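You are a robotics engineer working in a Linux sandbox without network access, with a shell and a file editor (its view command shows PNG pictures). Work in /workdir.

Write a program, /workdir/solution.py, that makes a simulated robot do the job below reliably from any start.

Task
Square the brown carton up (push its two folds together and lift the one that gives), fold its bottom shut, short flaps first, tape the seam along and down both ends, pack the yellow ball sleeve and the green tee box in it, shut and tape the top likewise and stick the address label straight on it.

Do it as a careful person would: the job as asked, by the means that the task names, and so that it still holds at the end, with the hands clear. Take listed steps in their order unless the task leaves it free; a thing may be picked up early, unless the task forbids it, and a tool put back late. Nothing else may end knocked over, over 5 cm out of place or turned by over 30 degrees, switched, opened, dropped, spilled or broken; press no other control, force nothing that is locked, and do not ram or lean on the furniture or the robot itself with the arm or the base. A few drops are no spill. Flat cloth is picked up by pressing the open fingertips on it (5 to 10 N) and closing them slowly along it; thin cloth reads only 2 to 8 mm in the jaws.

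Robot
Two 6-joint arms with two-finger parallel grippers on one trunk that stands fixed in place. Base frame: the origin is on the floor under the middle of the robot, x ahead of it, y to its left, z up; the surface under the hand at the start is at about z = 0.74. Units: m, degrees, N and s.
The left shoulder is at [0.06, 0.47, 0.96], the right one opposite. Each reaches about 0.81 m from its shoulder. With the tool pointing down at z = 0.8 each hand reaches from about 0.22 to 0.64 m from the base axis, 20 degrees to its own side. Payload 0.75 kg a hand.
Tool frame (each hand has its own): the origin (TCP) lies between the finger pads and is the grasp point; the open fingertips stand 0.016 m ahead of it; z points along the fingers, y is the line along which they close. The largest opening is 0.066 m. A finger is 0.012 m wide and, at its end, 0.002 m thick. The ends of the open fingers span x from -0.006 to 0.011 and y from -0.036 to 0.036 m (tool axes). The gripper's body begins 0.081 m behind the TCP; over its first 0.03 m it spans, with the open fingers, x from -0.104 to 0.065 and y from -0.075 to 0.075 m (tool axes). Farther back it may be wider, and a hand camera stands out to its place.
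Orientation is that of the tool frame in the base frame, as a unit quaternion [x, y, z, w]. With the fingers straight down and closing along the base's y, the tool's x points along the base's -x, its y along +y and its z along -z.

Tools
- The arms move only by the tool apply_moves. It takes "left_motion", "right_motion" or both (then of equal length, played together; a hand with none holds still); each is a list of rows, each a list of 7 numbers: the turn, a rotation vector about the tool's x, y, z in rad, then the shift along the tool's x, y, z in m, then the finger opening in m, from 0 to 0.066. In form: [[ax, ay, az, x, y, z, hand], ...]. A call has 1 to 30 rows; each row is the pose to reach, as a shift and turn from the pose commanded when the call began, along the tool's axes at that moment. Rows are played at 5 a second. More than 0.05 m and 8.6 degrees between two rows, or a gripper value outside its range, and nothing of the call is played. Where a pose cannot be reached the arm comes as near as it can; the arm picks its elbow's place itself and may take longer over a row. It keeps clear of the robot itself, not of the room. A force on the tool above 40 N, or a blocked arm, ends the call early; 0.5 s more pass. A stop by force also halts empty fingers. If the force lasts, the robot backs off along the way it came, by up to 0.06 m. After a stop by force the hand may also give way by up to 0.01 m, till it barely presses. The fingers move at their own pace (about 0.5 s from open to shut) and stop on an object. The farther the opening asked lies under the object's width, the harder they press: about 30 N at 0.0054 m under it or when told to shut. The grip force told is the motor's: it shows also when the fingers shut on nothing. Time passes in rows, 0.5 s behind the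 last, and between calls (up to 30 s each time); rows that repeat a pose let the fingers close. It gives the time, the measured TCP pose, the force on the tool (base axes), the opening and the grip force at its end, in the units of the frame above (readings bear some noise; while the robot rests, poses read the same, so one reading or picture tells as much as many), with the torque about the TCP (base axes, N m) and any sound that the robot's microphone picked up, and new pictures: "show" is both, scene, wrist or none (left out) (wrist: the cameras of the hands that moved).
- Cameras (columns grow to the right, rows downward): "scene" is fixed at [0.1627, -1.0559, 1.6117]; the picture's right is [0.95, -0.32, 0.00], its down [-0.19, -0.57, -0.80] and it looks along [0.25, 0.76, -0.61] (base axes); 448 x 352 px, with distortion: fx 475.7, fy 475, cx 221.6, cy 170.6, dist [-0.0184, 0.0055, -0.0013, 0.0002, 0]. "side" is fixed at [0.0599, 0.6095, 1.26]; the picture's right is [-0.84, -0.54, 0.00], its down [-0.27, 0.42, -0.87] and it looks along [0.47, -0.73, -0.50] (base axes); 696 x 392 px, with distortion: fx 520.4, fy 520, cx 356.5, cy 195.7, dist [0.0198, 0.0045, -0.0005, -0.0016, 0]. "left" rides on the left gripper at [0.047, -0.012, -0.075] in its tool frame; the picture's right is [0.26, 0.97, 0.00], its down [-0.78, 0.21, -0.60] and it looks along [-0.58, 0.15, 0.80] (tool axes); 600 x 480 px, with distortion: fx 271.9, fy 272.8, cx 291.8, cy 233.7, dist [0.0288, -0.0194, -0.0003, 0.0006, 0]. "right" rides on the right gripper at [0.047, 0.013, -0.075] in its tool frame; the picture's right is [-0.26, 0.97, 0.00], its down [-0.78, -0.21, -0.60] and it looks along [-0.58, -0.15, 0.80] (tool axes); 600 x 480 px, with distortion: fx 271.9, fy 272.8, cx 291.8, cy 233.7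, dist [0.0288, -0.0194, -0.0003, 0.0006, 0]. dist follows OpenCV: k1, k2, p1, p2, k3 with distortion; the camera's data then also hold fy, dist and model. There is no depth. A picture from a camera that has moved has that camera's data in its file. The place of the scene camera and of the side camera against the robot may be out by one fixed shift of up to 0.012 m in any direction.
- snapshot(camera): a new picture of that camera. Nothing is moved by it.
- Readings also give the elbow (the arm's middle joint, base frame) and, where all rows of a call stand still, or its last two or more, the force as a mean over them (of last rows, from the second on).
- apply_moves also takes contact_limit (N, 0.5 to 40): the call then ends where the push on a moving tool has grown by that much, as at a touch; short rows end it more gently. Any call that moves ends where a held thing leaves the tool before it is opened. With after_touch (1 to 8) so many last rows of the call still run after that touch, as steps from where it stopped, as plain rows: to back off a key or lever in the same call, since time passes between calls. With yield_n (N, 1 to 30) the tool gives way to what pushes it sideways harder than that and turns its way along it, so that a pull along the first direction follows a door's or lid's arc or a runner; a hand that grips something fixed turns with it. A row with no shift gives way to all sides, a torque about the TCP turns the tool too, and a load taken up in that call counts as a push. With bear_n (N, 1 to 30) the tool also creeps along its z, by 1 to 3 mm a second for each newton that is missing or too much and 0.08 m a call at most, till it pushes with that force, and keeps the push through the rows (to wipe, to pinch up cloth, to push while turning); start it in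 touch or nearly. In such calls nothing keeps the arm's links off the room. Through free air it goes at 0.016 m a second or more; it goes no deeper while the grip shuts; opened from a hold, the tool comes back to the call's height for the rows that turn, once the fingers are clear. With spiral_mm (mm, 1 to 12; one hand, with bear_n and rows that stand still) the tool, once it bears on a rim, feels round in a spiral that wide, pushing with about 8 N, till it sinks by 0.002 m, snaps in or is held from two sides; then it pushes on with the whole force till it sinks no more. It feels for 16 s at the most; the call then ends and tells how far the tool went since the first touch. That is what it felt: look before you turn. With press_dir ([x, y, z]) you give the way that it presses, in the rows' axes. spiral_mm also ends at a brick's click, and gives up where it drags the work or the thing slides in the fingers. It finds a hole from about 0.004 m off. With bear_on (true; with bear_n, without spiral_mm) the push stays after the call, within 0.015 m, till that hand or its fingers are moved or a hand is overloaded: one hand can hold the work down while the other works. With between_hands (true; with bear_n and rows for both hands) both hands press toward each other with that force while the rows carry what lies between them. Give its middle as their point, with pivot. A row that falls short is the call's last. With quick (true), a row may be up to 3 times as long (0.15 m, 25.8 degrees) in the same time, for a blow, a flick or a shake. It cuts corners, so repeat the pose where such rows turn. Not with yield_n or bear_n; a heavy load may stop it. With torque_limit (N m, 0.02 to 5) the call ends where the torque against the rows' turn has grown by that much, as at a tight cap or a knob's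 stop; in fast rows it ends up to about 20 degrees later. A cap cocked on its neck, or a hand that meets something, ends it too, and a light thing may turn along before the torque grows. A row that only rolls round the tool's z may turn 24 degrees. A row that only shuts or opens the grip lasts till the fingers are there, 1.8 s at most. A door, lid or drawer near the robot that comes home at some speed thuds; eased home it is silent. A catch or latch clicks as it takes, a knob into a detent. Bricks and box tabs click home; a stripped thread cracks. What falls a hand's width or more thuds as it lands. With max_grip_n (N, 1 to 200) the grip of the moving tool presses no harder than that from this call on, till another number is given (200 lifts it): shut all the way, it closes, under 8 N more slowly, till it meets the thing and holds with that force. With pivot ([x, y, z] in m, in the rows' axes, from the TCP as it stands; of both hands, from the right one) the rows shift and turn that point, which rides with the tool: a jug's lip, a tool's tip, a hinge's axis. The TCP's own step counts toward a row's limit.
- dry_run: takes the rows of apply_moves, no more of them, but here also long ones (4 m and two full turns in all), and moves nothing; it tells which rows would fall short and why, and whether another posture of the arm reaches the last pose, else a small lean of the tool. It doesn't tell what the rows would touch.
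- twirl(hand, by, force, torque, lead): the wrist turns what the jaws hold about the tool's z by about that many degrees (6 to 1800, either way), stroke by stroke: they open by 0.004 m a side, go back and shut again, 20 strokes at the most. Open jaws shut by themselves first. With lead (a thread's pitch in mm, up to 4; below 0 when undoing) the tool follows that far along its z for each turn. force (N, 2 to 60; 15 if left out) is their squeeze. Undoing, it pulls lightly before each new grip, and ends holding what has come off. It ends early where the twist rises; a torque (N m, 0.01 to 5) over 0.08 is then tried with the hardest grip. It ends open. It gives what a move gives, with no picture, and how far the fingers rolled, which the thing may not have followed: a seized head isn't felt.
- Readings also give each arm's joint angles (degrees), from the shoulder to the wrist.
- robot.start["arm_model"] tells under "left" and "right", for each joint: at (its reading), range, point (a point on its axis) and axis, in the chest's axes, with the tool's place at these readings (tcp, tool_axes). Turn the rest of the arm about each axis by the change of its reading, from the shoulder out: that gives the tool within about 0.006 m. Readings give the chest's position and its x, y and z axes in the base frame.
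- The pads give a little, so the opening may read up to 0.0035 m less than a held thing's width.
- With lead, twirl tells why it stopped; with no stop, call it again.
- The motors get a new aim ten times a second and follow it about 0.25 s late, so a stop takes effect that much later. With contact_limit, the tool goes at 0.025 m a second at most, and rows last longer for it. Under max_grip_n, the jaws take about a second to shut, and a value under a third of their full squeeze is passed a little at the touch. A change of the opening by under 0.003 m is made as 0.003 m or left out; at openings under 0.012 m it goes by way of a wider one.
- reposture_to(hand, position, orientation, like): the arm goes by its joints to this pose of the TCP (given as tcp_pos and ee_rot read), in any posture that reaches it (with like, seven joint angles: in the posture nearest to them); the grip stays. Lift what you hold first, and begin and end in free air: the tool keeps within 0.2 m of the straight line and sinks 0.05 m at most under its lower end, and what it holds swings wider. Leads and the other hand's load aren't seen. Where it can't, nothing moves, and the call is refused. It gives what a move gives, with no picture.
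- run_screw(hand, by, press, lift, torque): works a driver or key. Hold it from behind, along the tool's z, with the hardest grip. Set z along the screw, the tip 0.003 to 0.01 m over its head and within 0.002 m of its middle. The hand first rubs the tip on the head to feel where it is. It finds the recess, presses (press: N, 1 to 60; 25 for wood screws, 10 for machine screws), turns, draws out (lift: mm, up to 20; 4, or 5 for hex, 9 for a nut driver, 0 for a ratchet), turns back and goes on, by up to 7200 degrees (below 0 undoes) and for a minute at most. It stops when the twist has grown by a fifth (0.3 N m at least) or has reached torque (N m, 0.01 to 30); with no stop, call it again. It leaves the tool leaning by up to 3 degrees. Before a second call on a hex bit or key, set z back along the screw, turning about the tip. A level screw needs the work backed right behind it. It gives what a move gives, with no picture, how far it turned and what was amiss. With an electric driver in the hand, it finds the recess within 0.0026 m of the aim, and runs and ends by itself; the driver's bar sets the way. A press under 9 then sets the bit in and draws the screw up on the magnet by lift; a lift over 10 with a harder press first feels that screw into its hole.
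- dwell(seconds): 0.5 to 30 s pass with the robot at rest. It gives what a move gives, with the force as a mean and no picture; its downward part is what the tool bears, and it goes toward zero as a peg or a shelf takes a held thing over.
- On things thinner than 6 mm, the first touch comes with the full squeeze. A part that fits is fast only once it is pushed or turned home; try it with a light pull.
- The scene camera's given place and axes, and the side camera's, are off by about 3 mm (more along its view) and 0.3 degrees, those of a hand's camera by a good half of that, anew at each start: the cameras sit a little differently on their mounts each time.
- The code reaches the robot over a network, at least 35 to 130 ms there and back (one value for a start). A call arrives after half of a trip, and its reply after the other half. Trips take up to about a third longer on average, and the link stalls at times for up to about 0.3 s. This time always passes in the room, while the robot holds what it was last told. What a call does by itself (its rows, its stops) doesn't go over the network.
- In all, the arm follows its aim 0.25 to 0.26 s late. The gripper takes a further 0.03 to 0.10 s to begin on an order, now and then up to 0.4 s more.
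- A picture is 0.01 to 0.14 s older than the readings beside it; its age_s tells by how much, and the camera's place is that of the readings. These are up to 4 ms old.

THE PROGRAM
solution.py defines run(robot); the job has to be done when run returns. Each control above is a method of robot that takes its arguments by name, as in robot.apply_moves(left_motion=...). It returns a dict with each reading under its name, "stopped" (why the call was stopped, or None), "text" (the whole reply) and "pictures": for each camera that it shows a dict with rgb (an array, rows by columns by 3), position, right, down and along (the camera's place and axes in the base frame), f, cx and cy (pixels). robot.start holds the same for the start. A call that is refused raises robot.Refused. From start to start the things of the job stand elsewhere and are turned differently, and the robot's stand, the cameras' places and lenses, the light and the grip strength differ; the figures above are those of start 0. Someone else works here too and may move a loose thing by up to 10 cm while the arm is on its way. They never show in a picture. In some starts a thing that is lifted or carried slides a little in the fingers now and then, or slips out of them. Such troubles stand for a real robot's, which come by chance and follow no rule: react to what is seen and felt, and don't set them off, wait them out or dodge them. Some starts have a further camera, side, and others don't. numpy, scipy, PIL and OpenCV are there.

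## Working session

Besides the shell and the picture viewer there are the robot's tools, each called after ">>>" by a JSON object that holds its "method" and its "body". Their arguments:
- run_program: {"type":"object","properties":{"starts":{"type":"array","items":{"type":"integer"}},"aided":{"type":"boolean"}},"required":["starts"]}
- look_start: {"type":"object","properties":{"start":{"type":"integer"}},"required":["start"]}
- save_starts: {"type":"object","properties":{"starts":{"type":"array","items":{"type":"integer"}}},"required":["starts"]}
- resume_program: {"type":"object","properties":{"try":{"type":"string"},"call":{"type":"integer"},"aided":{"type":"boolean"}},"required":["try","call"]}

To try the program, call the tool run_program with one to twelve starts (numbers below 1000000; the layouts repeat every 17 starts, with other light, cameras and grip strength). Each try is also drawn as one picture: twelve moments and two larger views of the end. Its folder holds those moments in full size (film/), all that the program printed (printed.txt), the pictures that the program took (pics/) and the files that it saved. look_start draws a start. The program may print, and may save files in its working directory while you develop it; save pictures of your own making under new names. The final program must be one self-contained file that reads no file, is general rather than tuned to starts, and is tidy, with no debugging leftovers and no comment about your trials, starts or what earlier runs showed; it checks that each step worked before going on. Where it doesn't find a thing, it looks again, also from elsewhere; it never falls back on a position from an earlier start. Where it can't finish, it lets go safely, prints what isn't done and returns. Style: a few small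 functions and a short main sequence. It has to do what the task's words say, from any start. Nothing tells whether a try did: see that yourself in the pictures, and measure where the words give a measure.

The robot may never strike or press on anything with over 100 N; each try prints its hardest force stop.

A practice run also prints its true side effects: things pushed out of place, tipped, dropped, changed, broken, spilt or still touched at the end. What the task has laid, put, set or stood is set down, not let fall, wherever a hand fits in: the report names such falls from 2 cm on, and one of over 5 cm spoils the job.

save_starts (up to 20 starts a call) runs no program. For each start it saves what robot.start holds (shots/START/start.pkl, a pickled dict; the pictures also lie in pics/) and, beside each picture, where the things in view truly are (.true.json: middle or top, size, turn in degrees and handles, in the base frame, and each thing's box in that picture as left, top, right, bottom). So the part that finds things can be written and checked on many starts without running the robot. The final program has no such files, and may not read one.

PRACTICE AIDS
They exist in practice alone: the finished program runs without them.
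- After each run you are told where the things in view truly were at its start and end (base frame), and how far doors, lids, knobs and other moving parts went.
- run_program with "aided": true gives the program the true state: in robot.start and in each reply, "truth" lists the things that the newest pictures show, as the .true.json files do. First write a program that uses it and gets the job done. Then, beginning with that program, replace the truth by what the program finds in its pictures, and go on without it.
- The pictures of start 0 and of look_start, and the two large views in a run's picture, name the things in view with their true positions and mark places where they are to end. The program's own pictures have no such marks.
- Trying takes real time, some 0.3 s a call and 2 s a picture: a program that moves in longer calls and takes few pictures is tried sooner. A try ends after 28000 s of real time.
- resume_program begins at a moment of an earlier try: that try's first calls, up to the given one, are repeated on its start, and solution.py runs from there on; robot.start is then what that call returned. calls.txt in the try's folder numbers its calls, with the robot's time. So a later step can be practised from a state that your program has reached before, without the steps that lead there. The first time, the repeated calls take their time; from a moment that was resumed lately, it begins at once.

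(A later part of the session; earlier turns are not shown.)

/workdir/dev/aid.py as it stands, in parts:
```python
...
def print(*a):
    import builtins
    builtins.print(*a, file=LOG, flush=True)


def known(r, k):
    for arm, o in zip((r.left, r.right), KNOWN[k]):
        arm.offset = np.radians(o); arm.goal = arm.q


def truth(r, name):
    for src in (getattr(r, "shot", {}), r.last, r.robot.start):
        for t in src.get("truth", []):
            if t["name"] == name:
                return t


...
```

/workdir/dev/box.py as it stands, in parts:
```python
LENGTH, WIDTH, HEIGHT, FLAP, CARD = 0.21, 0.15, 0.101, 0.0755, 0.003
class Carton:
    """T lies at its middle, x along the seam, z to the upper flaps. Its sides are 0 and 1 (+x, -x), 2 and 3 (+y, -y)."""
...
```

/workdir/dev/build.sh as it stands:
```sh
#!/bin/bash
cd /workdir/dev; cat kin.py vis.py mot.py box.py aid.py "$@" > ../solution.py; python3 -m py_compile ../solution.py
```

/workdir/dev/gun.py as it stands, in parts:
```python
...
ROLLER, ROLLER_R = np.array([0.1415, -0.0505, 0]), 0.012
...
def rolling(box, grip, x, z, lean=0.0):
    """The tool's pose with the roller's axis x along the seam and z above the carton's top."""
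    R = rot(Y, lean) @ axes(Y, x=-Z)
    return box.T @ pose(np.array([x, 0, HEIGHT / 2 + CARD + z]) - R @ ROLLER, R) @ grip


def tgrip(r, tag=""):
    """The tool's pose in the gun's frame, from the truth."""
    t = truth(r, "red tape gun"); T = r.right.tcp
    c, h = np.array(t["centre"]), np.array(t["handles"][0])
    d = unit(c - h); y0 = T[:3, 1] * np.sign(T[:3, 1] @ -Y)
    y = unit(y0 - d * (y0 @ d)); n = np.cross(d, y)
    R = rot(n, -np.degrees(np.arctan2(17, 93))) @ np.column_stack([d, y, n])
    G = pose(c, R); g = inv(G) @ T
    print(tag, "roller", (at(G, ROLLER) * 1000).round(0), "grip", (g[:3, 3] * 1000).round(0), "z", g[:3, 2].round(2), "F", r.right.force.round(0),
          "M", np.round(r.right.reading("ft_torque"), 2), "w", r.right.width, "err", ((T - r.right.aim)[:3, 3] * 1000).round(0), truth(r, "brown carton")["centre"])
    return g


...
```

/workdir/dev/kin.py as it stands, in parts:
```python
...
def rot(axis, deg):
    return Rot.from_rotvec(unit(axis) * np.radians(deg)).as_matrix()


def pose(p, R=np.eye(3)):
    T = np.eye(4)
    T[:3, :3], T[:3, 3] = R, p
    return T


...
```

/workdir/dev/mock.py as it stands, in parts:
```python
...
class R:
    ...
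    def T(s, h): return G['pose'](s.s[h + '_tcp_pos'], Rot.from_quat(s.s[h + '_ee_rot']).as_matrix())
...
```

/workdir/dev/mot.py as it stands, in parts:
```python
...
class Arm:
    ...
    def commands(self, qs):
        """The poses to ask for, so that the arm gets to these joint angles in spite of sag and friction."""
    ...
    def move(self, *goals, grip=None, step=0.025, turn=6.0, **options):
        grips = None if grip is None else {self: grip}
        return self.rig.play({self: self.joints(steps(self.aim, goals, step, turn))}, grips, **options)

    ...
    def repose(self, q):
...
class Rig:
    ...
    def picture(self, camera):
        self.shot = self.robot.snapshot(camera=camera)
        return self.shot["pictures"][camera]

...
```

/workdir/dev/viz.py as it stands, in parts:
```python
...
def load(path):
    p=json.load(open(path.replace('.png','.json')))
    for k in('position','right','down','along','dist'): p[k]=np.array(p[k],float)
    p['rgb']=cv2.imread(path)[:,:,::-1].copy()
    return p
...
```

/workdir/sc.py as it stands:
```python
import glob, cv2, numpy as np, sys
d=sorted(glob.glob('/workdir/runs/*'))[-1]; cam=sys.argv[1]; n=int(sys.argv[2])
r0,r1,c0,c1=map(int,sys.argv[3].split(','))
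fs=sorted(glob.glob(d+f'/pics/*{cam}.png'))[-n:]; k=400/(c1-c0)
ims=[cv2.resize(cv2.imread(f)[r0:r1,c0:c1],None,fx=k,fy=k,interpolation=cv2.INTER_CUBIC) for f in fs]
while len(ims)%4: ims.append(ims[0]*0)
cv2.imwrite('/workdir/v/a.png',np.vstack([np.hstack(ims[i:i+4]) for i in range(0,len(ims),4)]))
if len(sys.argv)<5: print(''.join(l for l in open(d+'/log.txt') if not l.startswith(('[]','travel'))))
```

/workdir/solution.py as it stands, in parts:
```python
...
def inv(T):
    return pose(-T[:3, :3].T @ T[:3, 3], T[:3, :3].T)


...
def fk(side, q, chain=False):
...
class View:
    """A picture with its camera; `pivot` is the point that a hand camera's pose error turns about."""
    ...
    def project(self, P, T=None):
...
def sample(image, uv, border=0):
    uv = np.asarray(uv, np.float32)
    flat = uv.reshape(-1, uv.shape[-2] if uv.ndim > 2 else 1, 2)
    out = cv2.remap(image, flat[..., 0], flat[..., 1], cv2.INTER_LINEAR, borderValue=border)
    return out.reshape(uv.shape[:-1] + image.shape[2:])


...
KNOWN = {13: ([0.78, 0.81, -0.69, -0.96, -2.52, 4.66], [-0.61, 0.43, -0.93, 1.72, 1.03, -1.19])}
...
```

View /workdir/v/a.png

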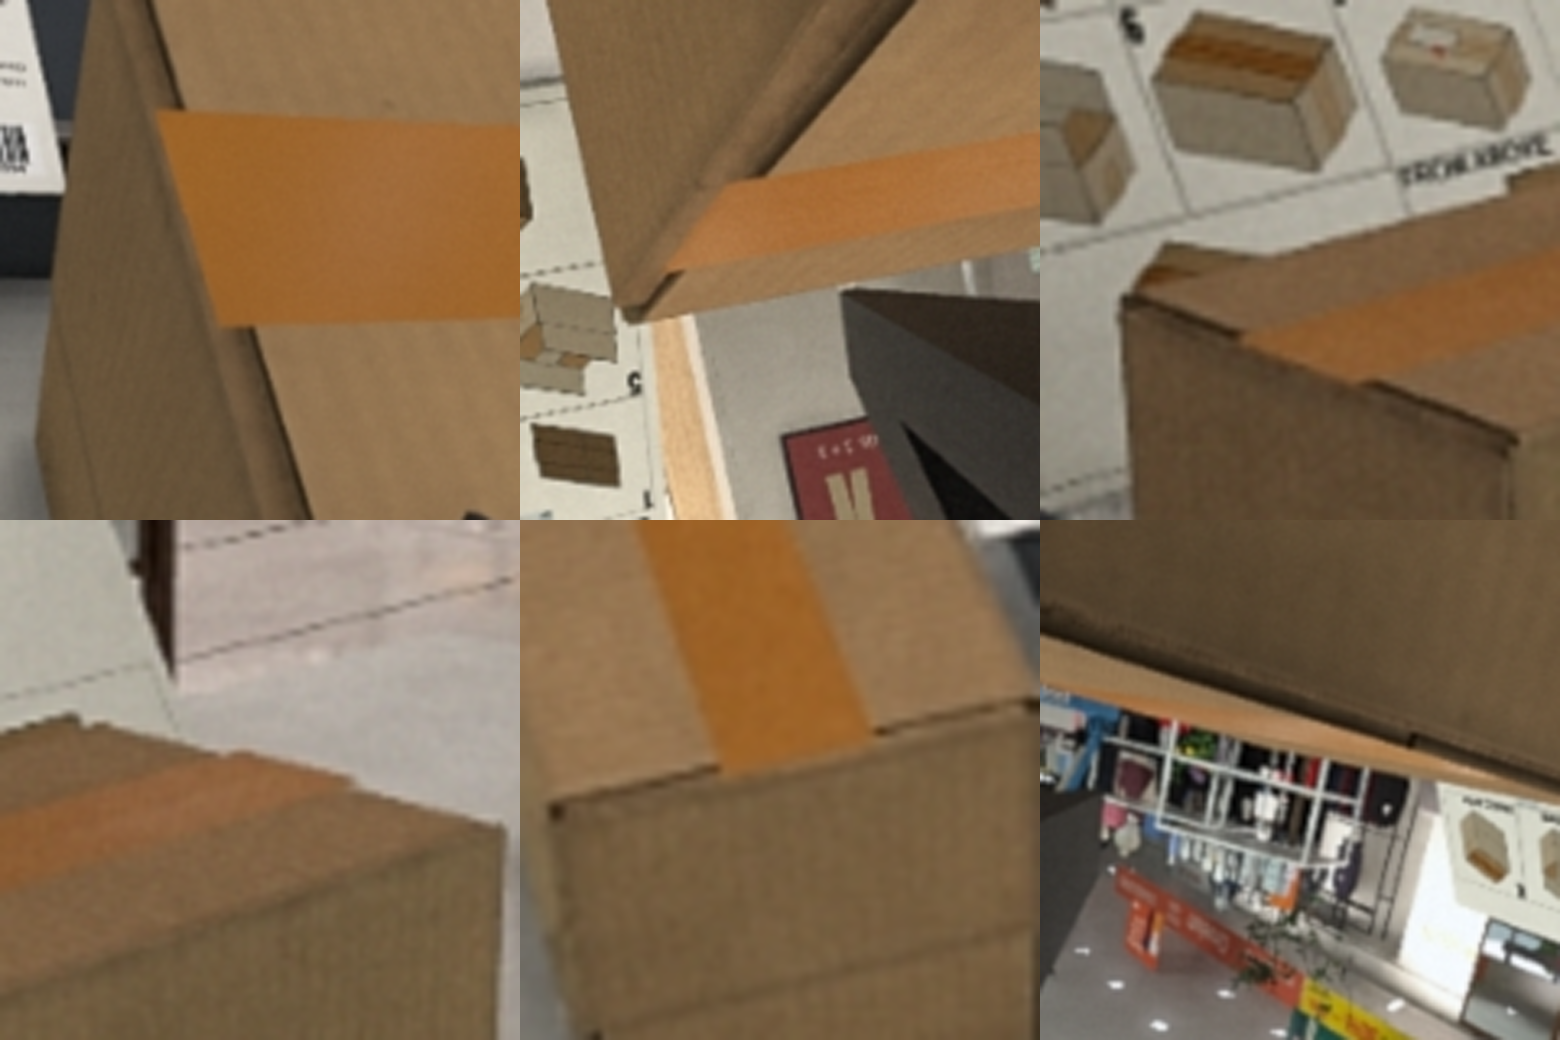

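```bash
cd /workdir
cd dev; python3 - <<'E'
s=open('gun.py').read()
s=s.replace('''y0 = T[:3, 1] * np.sign(T[:3, 1] @ -Y)''','''y0 = -T[:3, 1] * TSIGN''').replace('''truth(r, "brown carton")["centre"])''','''truth(r, "brown carton")["centre"], [l for l in r.last["text"].splitlines() if "heard" in l])''')
s+='''

TSIGN = -1
'''
open('gun.py','w').write(s)
E
cat > e3.py <<'E'


def run(robot):
    r = Rig(robot); known(r, 13)
    le, ri = r.arms
    ri.load = 0.45; ri.grip = 0.0
    le.push = le.pushed = -16 * Z; le.sent = le.commands([le.q])[0][2]
    ri.repose(ri.goal)
    box = Carton(pose([0.435, -0.096, 0.866], rot(Z, 91)))
    r.picture("scene"); grip = tgrip(r)
    w = -LENGTH / 2 - CARD - ROLLER_R
    P = lambda x, z, lean=0: rolling(box, grip, x, z, lean)
    def go(tag, *T, pic=(), step=0.005, **o):
        ri.move(*T, step=step, **o); r.picture("scene"); tgrip(r, tag)
        for p in pic: r.picture(p)
    ri.move(P(w - 0.015, -0.045))
    ri.push = 5 * Y
    go("touch", P(w, -0.045), P(w + 0.025, -0.045))
    go("touch", P(w + 0.04, -0.045))
    go("up", P(w + 0.04, -0.02))
    ri.push = 0 * Y
    go("off", P(w - 0.03, -0.02))
    go("lean", P(w - 0.02, -0.05, -55), step=0.02)
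    ri.push = 5 * Y
    go("touch", P(w + 0.002, -0.05, -55))
    ri.push = 8 * Y
    go("touch", P(w + 0.004, -0.05, -55))
    go("up", P(w + 0.004, -0.035, -55))
    go("up", P(w + 0.004, -0.02, -55))
    go("up", P(w + 0.004, -0.005, -55))
    ri.push = 0 * Y
    go("off", P(w - 0.02, 0.03, -30))
    go("off", P(w, 0.06, 0))
E
./build.sh hack.py fold.py gun.py e3.py;  python3 mock.py ../runs/046_start13; head -1 /tmp/mock/log.txt
```

```text
MOCK ok 14 calls 31 s
 roller [ 462. -259.  883.] grip [-78. -20.  -8.] z [ 0.59 -0.01 -0.81] F [ 4.  3. -4.] M [ 0.12  0.11 -0.09] w 0.0218 err [ 1.  1. 14.] [0.359, -0.097, 0.866] []
```

>>> {"method": "resume_program", "body": {"try": "runs/043_start13", "call": 294, "aided": true}}

```text
start 13: the program ran to its end; ended at 471 s after 27 calls; force stops 0; side effects: mail carton back bottom is still touched; mail carton front bottom is still touched; mail gun is still touched; picture: runs/050_start13/film.png
truly, at the start (base frame, m): brown carton middle [0.48, -0.225, 0.742], turned -90.0 degrees; yellow ball sleeve middle [0.494, 0.112, 0.763], turned -171.0 degrees; brown carton inside top [0.435, -0.225, 0.818], turned -90.0 degrees; green tee box middle [0.455, -0.009, 0.755], turned 73.0 degrees; address label middle [0.601, 0.03, 0.815], turned -90.0 degrees; brown carton back bottom flap middle [0.391, -0.375, 0.751], turned to 0.0 degrees (shut 90.0, open 0.0); brown carton front bottom flap middle [0.391, -0.225, 0.742], turned to 0.0 degrees (shut 90.0, open 0.0); brown carton left bottom flap middle [0.395, -0.195, 0.748], turned to 0.0 degrees (shut 90.0, open 0.0); brown carton right bottom flap middle [0.395, -0.405, 0.744], turned to -0.0 degrees (shut 90.0, open 0.0); brown carton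 back wall middle [0.48, -0.375, 0.751], turned to 178.0 degrees (shut 90.0, open 0.0); brown carton left wall middle [0.48, -0.195, 0.748], turned to 2.0 degrees (shut 90.0, open 0.0); brown carton right wall middle [0.48, -0.405, 0.744], turned to 2.0 degrees (shut 90.0, open 0.0); brown carton back top flap middle [0.569, -0.375, 0.751], turned to 0.0 degrees (shut 90.0, open 0.0); brown carton left top flap middle [0.565, -0.195, 0.748], turned to 0.0 degrees (shut 90.0, open 0.0); brown carton front top flap middle [0.569, -0.225, 0.742], turned to 0.0 degrees (shut 90.0, open 0.0); brown carton right top flap middle [0.565, -0.405, 0.744], turned to -0.0 degrees (shut 90.0, open 0.0)
truly, at the end (base frame, m): brown carton middle [0.359, -0.097, 0.866], turned -89.0 degrees; yellow ball sleeve middle [0.479, 0.276, 0.763], turned -172.0 degrees; brown carton inside top [0.435, -0.096, 0.911], turned -89.0 degrees; green tee box middle [0.35, 0.292, 0.755], turned 73.0 degrees; address label middle [0.601, 0.03, 0.815], turned -90.0 degrees; brown carton left bottom flap middle [0.435, -0.027, 0.913], turned to 90.0 degrees (shut 90.0, open 0.0); brown carton front bottom flap middle [0.397, -0.097, 0.917], turned to 90.3 degrees (shut 90.0, open 0.0); brown carton back bottom flap middle [0.474, -0.095, 0.917], turned to 90.3 degrees (shut 90.0, open 0.0); brown carton left wall middle [0.434, 0.011, 0.866], turned to 90.1 degrees (shut 90.0, open 0.0); red tape gun middle [0.449, -0.138, 1.092], turned -77.0 degrees; brown carton back wall middle [0.512, -0.095, 0.866], turned to 89.9 degrees (shut 90.0, open 0.0); brown carton right bottom flap middle [0.436, -0.165, 0.913], turned to 90.0 degrees (shut 90.0, open 0.0); brown carton left top flap middle [0.434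, 0.01, 0.782], turned to 1.2 degrees (shut 90.0, open 0.0); brown carton right wall middle [0.437, -0.203, 0.866], turned to 90.1 degrees (shut 90.0, open 0.0); brown carton front top flap middle [0.359, -0.097, 0.778], turned to 0.9 degrees (shut 90.0, open 0.0); brown carton right top flap middle [0.437, -0.203, 0.782], turned to 0.0 degrees (shut 90.0, open 0.0)
truly, parts that move: brown carton back bottom flap turns from 90 (shut) to 0 (open) degrees: 0 at the start, 0 to 90.3 on the way, 90.3 at the end; brown carton front bottom flap turns from 90 (shut) to 0 (open) degrees: 0 at the start, 0 to 90.3 on the way, 90.3 at the end; brown carton left bottom flap turns from 90 (shut) to 0 (open) degrees: 0 at the start, 0 to 90 on the way, 90 at the end; brown carton right bottom flap turns from 90 (shut) to 0 (open) degrees: -0 at the start, -0 to 90 on the way, 90 at the end; brown carton back wall turns from 90 (shut) to 0 (open) degrees: 178 at the start, 89.9 to 178 on the way, 89.9 at the end; brown carton left wall turns from 90 (shut) to 0 (open) degrees: 2 at the start, 2 to 90.1 on the way, 90.1 at the end; brown carton right wall turns from 90 (shut) to 0 (open) degrees: 2 at the start, 2 to 90.1 on the way, 90.1 at the end; brown carton back top flap turns from 90 (shut) to 0 (open) degrees: 0 at the start, 0 to 0 on the way, 0 at the end
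```

```bash
cd /workdir; python3 sc.py scene 12 90,260,120,290
```

```text
 roller [ 462. -259.  883.] grip [-64. -19.  -5.] z [ 0.61  0.   -0.79] F [-1. -0. -5.] M [ 0.08  0.02 -0.06] w 0.0218 err [-0. -0.  0.] [0.359, -0.097, 0.866] []
touch roller [ 438. -217.  871.] grip [-65. -19.  -5.] z [ 0.61 -0.05 -0.79] F [-2. -7. -6.] M [-0.48  0.    0.08] w 0.0229 err [ 0.  1. -0.] [0.359, -0.097, 0.866] []
touch roller [ 441. -216.  872.] grip [-66. -19.  -5.] z [ 0.62 -0.08 -0.78] F [-3. -8. -4.] M [-0.55 -0.04  0.09] w 0.0238 err [ 1. -2.  1.] [0.359, -0.097, 0.866] []
up roller [ 438. -216.  891.] grip [-66. -19.  -5.] z [ 0.61 -0.09 -0.78] F [ 0. -2. -8.] M [-0.64 -0.17  0.05] w 0.0241 err [ 0.  1. -4.] [0.359, -0.097, 0.866] ['heard: rip']
off roller [ 450. -244.  894.] grip [-68. -20.  -6.] z [ 0.67 -0.   -0.74] F [ 4.  4. -2.] M [-0.07  0.04 -0.08] w 0.0218 err [-0.  2. -2.] [0.359, -0.097, 0.866] []
lean roller [ 441. -217.  860.] grip [-67. -19.  -6.] z [ 0.66  0.   -0.75] F [ 3.  3. -3.] M [-0.07  0.14 -0.01] w 0.0218 err [-5. 77. 66.] [0.359, -0.097, 0.866] ['heard: snap']
touch roller [ 440. -216.  838.] grip [-68. -18.  -7.] z [ 0.66 -0.03 -0.75] F [-0. -1. -2.] M [-0.66  0.11 -0.01] w 0.0223 err [-5. 74. 57.] [0.359, -0.097, 0.866] []
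touch roller [ 441. -218.  830.] grip [-68. -18.  -6.] z [ 0.68 -0.06 -0.73] F [-1. -4. -3.] M [-0.59 -0.06 -0.05] w 0.0229 err [-6. 78. 54.] [0.359, -0.097, 0.866] []
up roller [ 441. -216.  833.] grip [-69. -18.  -6.] z [ 0.68 -0.07 -0.73] F [-1. -4. -6.] M [-0.51 -0.14 -0.02] w 0.023 err [-5. 86. 47.] [0.359, -0.097, 0.866] []
up roller [ 440. -217.  838.] grip [-69. -18.  -7.] z [ 0.68 -0.08 -0.73] F [-1. -3. -7.] M [-0.6  -0.1  -0.02] w 0.0234 err [-4. 91. 40.] [0.359, -0.097, 0.866] []
up roller [ 441. -218.  847.] grip [-69. -19.  -7.] z [ 0.68 -0.09 -0.73] F [ 2. -3. -8.] M [-0.67 -0.22 -0.03] w 0.0238 err [-3. 97. 36.] [0.359, -0.097, 0.866] []
off roller [ 453. -207.  927.] grip [-71. -19.  -5.] z [ 0.69 -0.01 -0.73] F [-3. -4. -6.] M [0.07 0.02 0.08] w 0.022 err [ -6. 132.  28.] [0.359, -0.097, 0.866] []
off roller [ 464. -159.  944.] grip [-72. -20.  -5.] z [ 0.68  0.   -0.73] F [-4. -7. -8.] M [0.36 0.05 0.09] w 0.0218 err [  3. 160. -39.] [0.359, -0.097, 0.866] []
```

View /workdir/v/a.png

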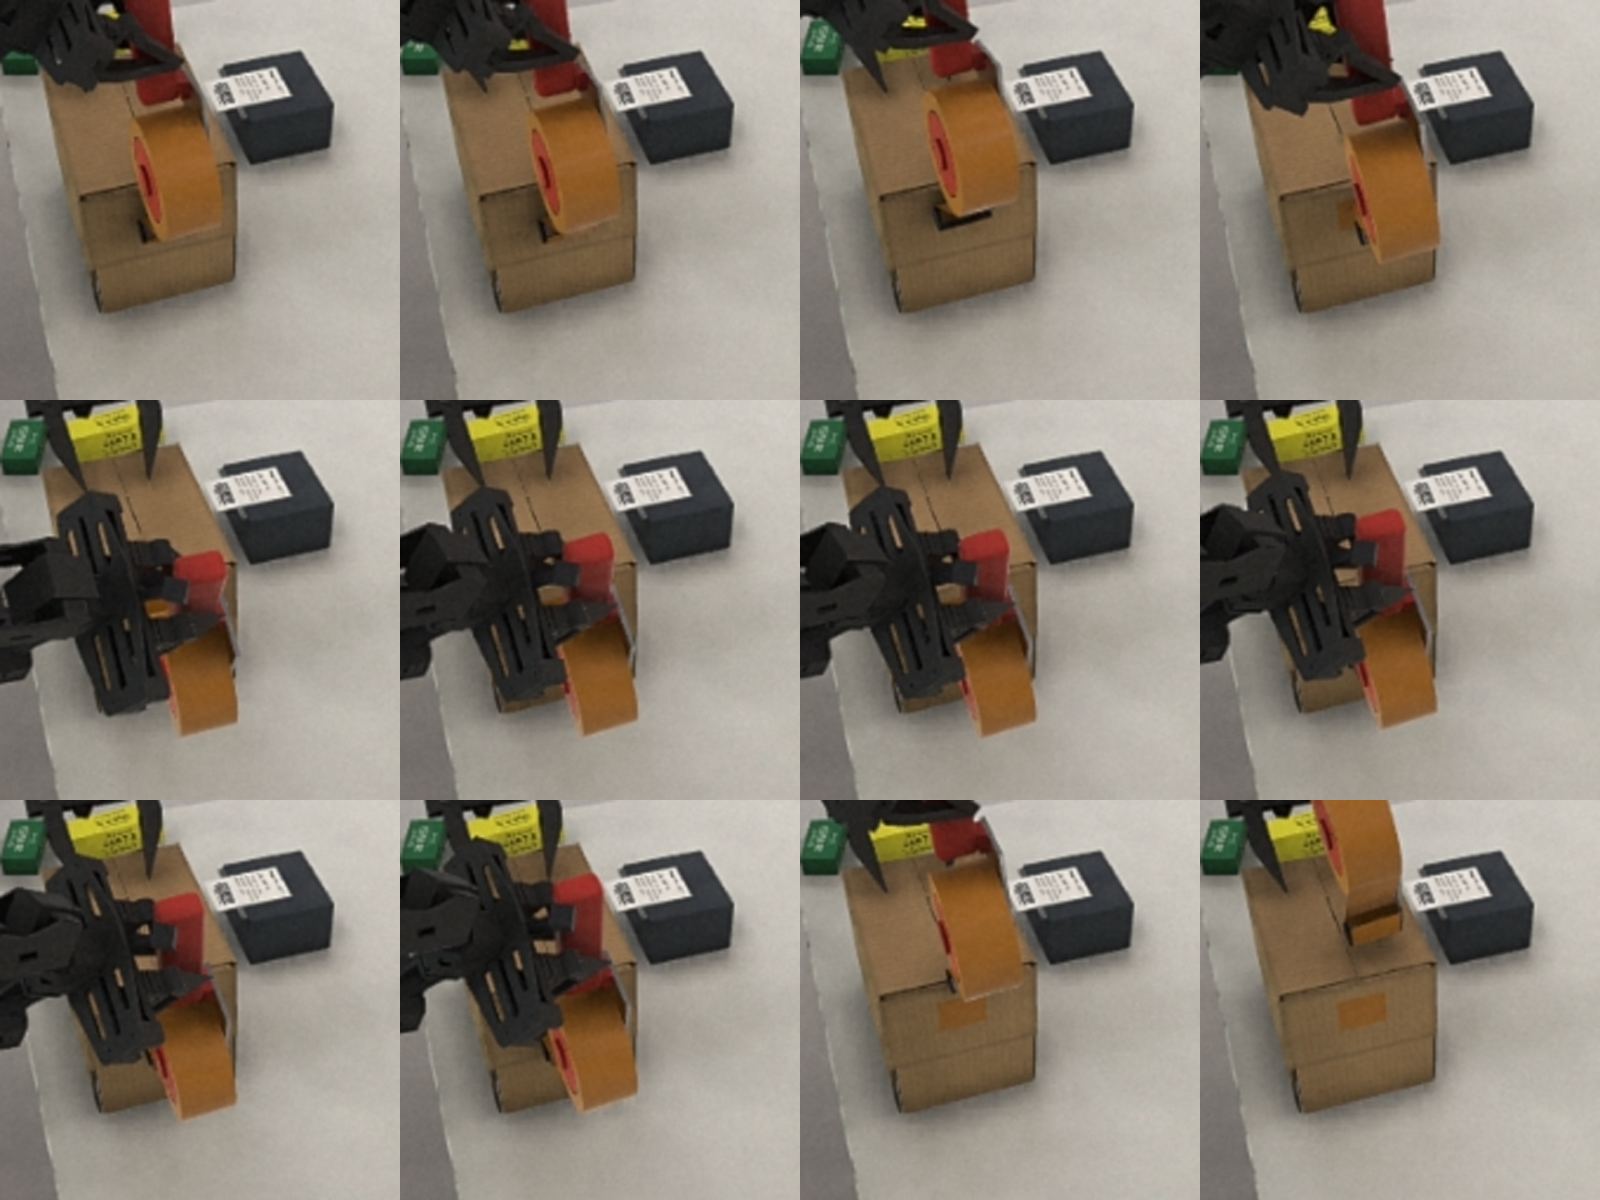

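```bash
cd /workdir
cat > /tmp/t.py <<'E'
import os, json; os.chdir('/tmp/mock')
exec(open('/workdir/solution.py').read())
import builtins
d='/workdir/runs/049_start13/pics/448_left'
j=json.load(open(d+'.json')); j['rgb']=cv2.imread(d+'.png')[...,::-1]
v=View(j)
q=np.radians([70,20,107,-84,41,-67]); off=np.radians(KNOWN[13][0])
v.T=fk('left',q)@inv(fk('left',q-off))@v.T
xs,ys=np.meshgrid(np.linspace(0.33,0.54,630),np.linspace(0.04,-0.23,810),indexing='ij')
uv=v.project(np.stack([xs,ys,0*xs+0.9195],-1))
cv2.imwrite('/workdir/v/a.png',sample(np.ascontiguousarray(v.rgb),uv)[::-1,:,::-1])
E
python3 /tmp/t.py
```

```text
(no output)
```

View /workdir/v/a.png

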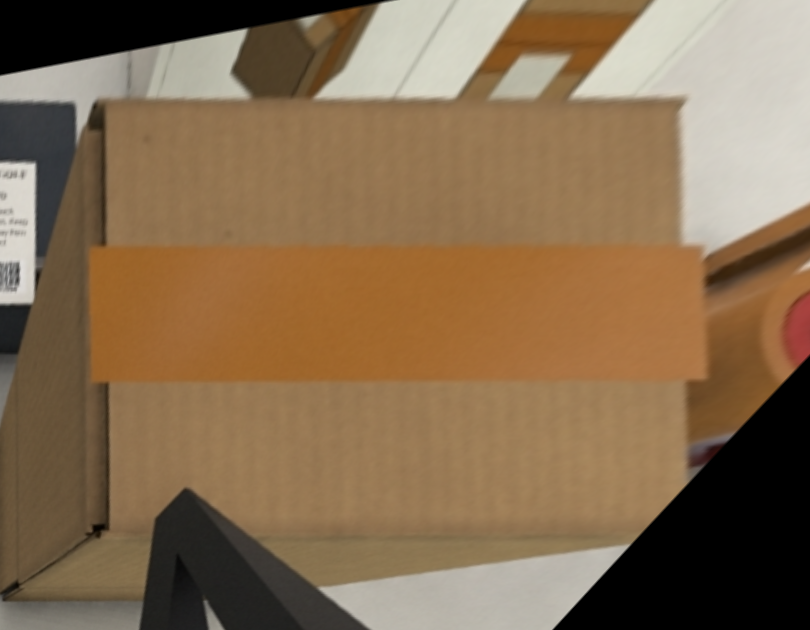

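```bash
cd /workdir
cd dev; cat > e3.py <<'E'


def run(robot):
    r = Rig(robot); known(r, 13)
    le, ri = r.arms
    ri.load = 0.45; ri.grip = 0.0
    le.push = le.pushed = -16 * Z; le.sent = le.commands([le.q])[0][2]
    ri.repose(ri.goal)
    box = Carton(pose([0.435, -0.096, 0.866], rot(Z, 91)))
    r.picture("scene"); grip = tgrip(r)
    w = -LENGTH / 2 - CARD - ROLLER_R
    def P(x, z, lean=0, over=0):
        T = rolling(box, grip, x, z, lean)
        return pose(T[:3, 3], rot(box.T[:3, 1], -over) @ T[:3, :3])
    def go(tag, *T, pic=(), step=0.005, **o):
        ri.move(*T, step=step, **o); r.picture("scene"); tgrip(r, tag)
        for p in pic: r.picture(p)
    ri.move(P(w - 0.015, -0.045, 10))
    ri.push = 4 * Y
    go("touch", P(w, -0.045, 10), P(w, -0.045, 10, 4))
    go("touch", P(w, -0.045, 10, 8))
    go("touch", P(w, -0.045, 10, 12))
    ri.push = 2 * Y
    go("relax", P(w, -0.045, 10, 2))
    go("up", P(w, -0.01, 10, 2))
    ri.push = 0 * Y
    go("corner", P(w, 0.005, 10, 1), P(w + 0.006, 0.014, 5), P(w + 0.016, 0.016, 0))
    ri.push = -8 * Z
    go("press", P(w + 0.016, 0.011))
    go("roll", P(w + 0.08, 0.011))
    ri.push = 0 * Z
    for z in (0.03, 0.045, 0.06, 0.08, 0.11):
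        go("lift %g" % z, P(w + 0.08, z))
    ri.move(P(w - 0.04, 0.05)); ri.move(P(w - 0.04, -0.02))
    ri.move(P(w - 0.03, -0.05, -55), step=0.02); print(r.last["text"][-900:]); print([k for k in r.last])
    print(np.degrees(ri.q).round(), np.degrees(ri.goal).round())
E
./build.sh hack.py fold.py gun.py e3.py;  python3 mock.py ../runs/046_start13
```

```text
MOCK ok 18 calls 28 s
```

>>> {"method": "resume_program", "body": {"try": "runs/043_start13", "call": 294, "aided": true}}

```text
start 13: the program ran to its end; ended at 468 s after 32 calls; force stops 0; side effects: mail carton back bottom is still touched; mail carton front bottom is still touched; mail gun is still touched; picture: runs/051_start13/film.png
truly, at the start (base frame, m): brown carton middle [0.48, -0.225, 0.742], turned -90.0 degrees; yellow ball sleeve middle [0.494, 0.112, 0.763], turned -171.0 degrees; brown carton inside top [0.435, -0.225, 0.818], turned -90.0 degrees; green tee box middle [0.455, -0.009, 0.755], turned 73.0 degrees; address label middle [0.601, 0.03, 0.815], turned -90.0 degrees; brown carton back bottom flap middle [0.391, -0.375, 0.751], turned to 0.0 degrees (shut 90.0, open 0.0); brown carton front bottom flap middle [0.391, -0.225, 0.742], turned to 0.0 degrees (shut 90.0, open 0.0); brown carton left bottom flap middle [0.395, -0.195, 0.748], turned to 0.0 degrees (shut 90.0, open 0.0); brown carton right bottom flap middle [0.395, -0.405, 0.744], turned to -0.0 degrees (shut 90.0, open 0.0); brown carton back wall middle [0.48, -0.375, 0.751], turned to 178.0 degrees (shut 90.0, open 0.0); brown carton left wall middle [0.48, -0.195, 0.748], turned to 2.0 degrees (shut 90.0, open 0.0); brown carton right wall middle [0.48, -0.405, 0.744], turned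 to 2.0 degrees (shut 90.0, open 0.0); brown carton back top flap middle [0.569, -0.375, 0.751], turned to 0.0 degrees (shut 90.0, open 0.0); brown carton left top flap middle [0.565, -0.195, 0.748], turned to 0.0 degrees (shut 90.0, open 0.0); brown carton front top flap middle [0.569, -0.225, 0.742], turned to 0.0 degrees (shut 90.0, open 0.0); brown carton right top flap middle [0.565, -0.405, 0.744], turned to -0.0 degrees (shut 90.0, open 0.0)
truly, at the end (base frame, m): brown carton middle [0.359, -0.097, 0.866], turned -89.0 degrees; yellow ball sleeve middle [0.479, 0.276, 0.763], turned -172.0 degrees; brown carton inside top [0.435, -0.096, 0.911], turned -89.0 degrees; green tee box middle [0.35, 0.292, 0.755], turned 73.0 degrees; address label middle [0.601, 0.03, 0.815], turned -90.0 degrees; brown carton left bottom flap middle [0.435, -0.027, 0.913], turned to 90.1 degrees (shut 90.0, open 0.0); brown carton front bottom flap middle [0.397, -0.097, 0.917], turned to 90.3 degrees (shut 90.0, open 0.0); brown carton back bottom flap middle [0.474, -0.095, 0.917], turned to 90.3 degrees (shut 90.0, open 0.0); brown carton left wall middle [0.434, 0.011, 0.866], turned to 90.0 degrees (shut 90.0, open 0.0); red tape gun middle [0.438, -0.34, 0.965], turned 90.0 degrees; brown carton right bottom flap middle [0.436, -0.165, 0.913], turned to 90.1 degrees (shut 90.0, open 0.0); brown carton left top flap middle [0.434, 0.01, 0.782], turned to 1.2 degrees (shut 90.0, open 0.0); brown carton right wall middle [0.437, -0.203, 0.866], turned to 90.0 degrees (shut 90.0, open 0.0); brown carton front top flap middle [0.359, -0.097, 0.778], turned to 0.9 degrees (shut 90.0, open 0.0); brown carton right top flap middle [0.437, -0.203, 0.782], turned to 0.0 degrees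 (shut 90.0, open 0.0); label feeder middle [0.636, 0.03, 0.777], turned -90.0 degrees
truly, parts that move: brown carton back bottom flap turns from 90 (shut) to 0 (open) degrees: 0 at the start, 0 to 90.3 on the way, 90.3 at the end; brown carton front bottom flap turns from 90 (shut) to 0 (open) degrees: 0 at the start, 0 to 90.3 on the way, 90.3 at the end; brown carton left bottom flap turns from 90 (shut) to 0 (open) degrees: 0 at the start, 0 to 90.1 on the way, 90.1 at the end; brown carton right bottom flap turns from 90 (shut) to 0 (open) degrees: -0 at the start, -0 to 90.1 on the way, 90.1 at the end; brown carton back wall turns from 90 (shut) to 0 (open) degrees: 178 at the start, 89.9 to 178 on the way, 90 at the end; brown carton left wall turns from 90 (shut) to 0 (open) degrees: 2 at the start, 2 to 90.1 on the way, 90 at the end; brown carton right wall turns from 90 (shut) to 0 (open) degrees: 2 at the start, 2 to 90.1 on the way, 90 at the end; brown carton back top flap turns from 90 (shut) to 0 (open) degrees: 0 at the start, 0 to 0 on the way, 0 at the end
```

```bash
cd /workdir; python3 sc.py scene 8 60,230,120,290 | sed 's/\[0.359, -0.097, 0.866\]//'
```

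```text
 roller [ 462. -259.  883.] grip [-64. -19.  -5.] z [ 0.61  0.   -0.79] F [-1. -0. -5.] M [ 0.08  0.02 -0.06] w 0.0218 err [-0. -0.  0.]  []
touch roller [ 437. -219.  870.] grip [-65. -19.  -5.] z [ 0.61 -0.03 -0.79] F [ 4.  2. -4.] M [-0.6  -0.01 -0.09] w 0.0223 err [ 0.  2. -3.]  []
touch roller [ 438. -217.  871.] grip [-65. -19.  -5.] z [ 0.62 -0.06 -0.79] F [ 3.  2. -2.] M [-0.69 -0.04 -0.09] w 0.023 err [-0.  1. -3.]  []
touch roller [ 439. -217.  871.] grip [-65. -19.  -5.] z [ 0.61 -0.09 -0.79] F [ 3.  2. -4.] M [-0.8  -0.09 -0.1 ] w 0.0241 err [ 1. -0. -2.]  ['heard: rip']
relax roller [ 450. -218.  872.] grip [-68. -19.  -6.] z [ 0.66 -0.03 -0.75] F [-2. -5. -5.] M [0.01 0.01 0.06] w 0.0223 err [-0.  1.  1.]  []
up roller [ 448. -217.  904.] grip [-67. -19.  -5.] z [ 0.66 -0.02 -0.75] F [ 1.  0. -7.] M [-0.1  -0.07  0.07] w 0.0221 err [-1.  3. -2.]  []
corner roller [ 452. -202.  930.] grip [-68. -20.  -6.] z [ 0.67 -0.01 -0.74] F [ 3.  6. -2.] M [-0.11  0.06 -0.07] w 0.0218 err [ 1.  0. -1.]  []
press roller [ 451. -200.  931.] grip [-67. -19.  -6.] z [ 0.66 -0.   -0.75] F [2. 1. 6.] M [ 0.19  0.14 -0.09] w 0.0218 err [ 1. -2.  4.]  []
roll roller [ 448. -137.  931.] grip [-67. -20.  -5.] z [ 0.64  0.   -0.77] F [-2. -5.  2.] M [0.22 0.09 0.13] w 0.0218 err [ 3. -3.  3.]  ['heard: snap, rip, rip']
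lift 0.03 roller [ 440. -136.  948.] grip [-67. -20.  -4.] z [ 0.63 -0.   -0.78] F [-2. -3. -7.] M [ 0.15 -0.07  0.11] w 0.0218 err [-0.  1.  1.]  []
lift 0.045 roller [ 439. -136.  963.] grip [-67. -20.  -5.] z [ 0.63 -0.   -0.78] F [-3. -4. -7.] M [ 0.11 -0.09  0.05] w 0.0218 err [-1.  1.  1.]  []
lift 0.06 roller [ 438. -135.  977.] grip [-67. -20.  -5.] z [ 0.63 -0.   -0.78] F [-4. -4. -8.] M [ 0.15 -0.13  0.05] w 0.0218 err [-1.  1.  1.]  []
lift 0.08 roller [ 440. -134.  997.] grip [-67. -20.  -4.] z [ 0.63  0.   -0.78] F [-4. -4. -8.] M [ 0.13 -0.11  0.05] w 0.0218 err [-0.  1.  1.]  []
lift 0.11 roller [ 441. -136. 1028.] grip [-67. -20.  -5.] z [ 0.63 -0.   -0.77] F [-3. -4. -9.] M [ 0.1  -0.14  0.07] w 0.0218 err [-1.  1.  1.]  ['heard: snap']
.4327, -0.0405, 0.9368]
left_ee_rot: [0.675, 0.63, -0.276, 0.269]
left_wrist_force: [-0.4, -0.2, 16.5]
left_ft_torque: [-0.1, -0.02, 0.0]
left_width: 0.0659
left_grip_force: 0.1
left_joint angles: [44.2, 40.0, 0.0, 64.4, 43.4, 50.9, -70.6]
left_elbow: [0.2312, 0.304, 1.152]
right_tcp_pos: [0.4401, -0.3529, 1.0314]
right_ee_rot: [0.877, -0.099, 0.419, -0.213]
right_wrist_force: [3.8, 2.8, -2.5]
right_ft_torque: [-0.06, 0.11, 0.01]
right_width: 0.0218
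right_grip_force: 20.1
right_joint angles: [14.7, -19.2, 0.0, 132.7, 24.3, 11.6, -173.7]
right_elbow: [0.019, -0.481, 1.2632]
right hand out of reach, approached as far as the arm can: row 6 (row 6: joint 6 at its end (1 is at the shoulder); short by 0.019 m and 4.0 degrees)
right joints allow a turn about the tool's z of: [350.0, 0.0]
chest position: [-0.0002, -0.0, 0.96]
chest axes: [[1.0, 0.0, 0.0002], [0.0, 1.0, 0.0], [-0.0002, 0.0, 1.0]]
['stopped', 'text', 'time', 'left_tcp_pos', 'left_ee_rot', 'left_wrist_force', 'left_ft_torque', 'left_width', 'left_grip_force', 'left_joint angles', 'left_elbow', 'right_tcp_pos', 'right_ee_rot', 'right_wrist_force', 'right_ft_torque', 'right_width', 'right_grip_force', 'right_joint angles', 'right_elbow', 'right hand out of reach, approached as far as the arm can', "right joints allow a turn about the tool's z of", 'chest position', 'chest axes', 'truth', 'pictures']
[  14.  -19.  132.   26.   13. -175.] [-16.  -2. 143. -71. -49. -78.]
```

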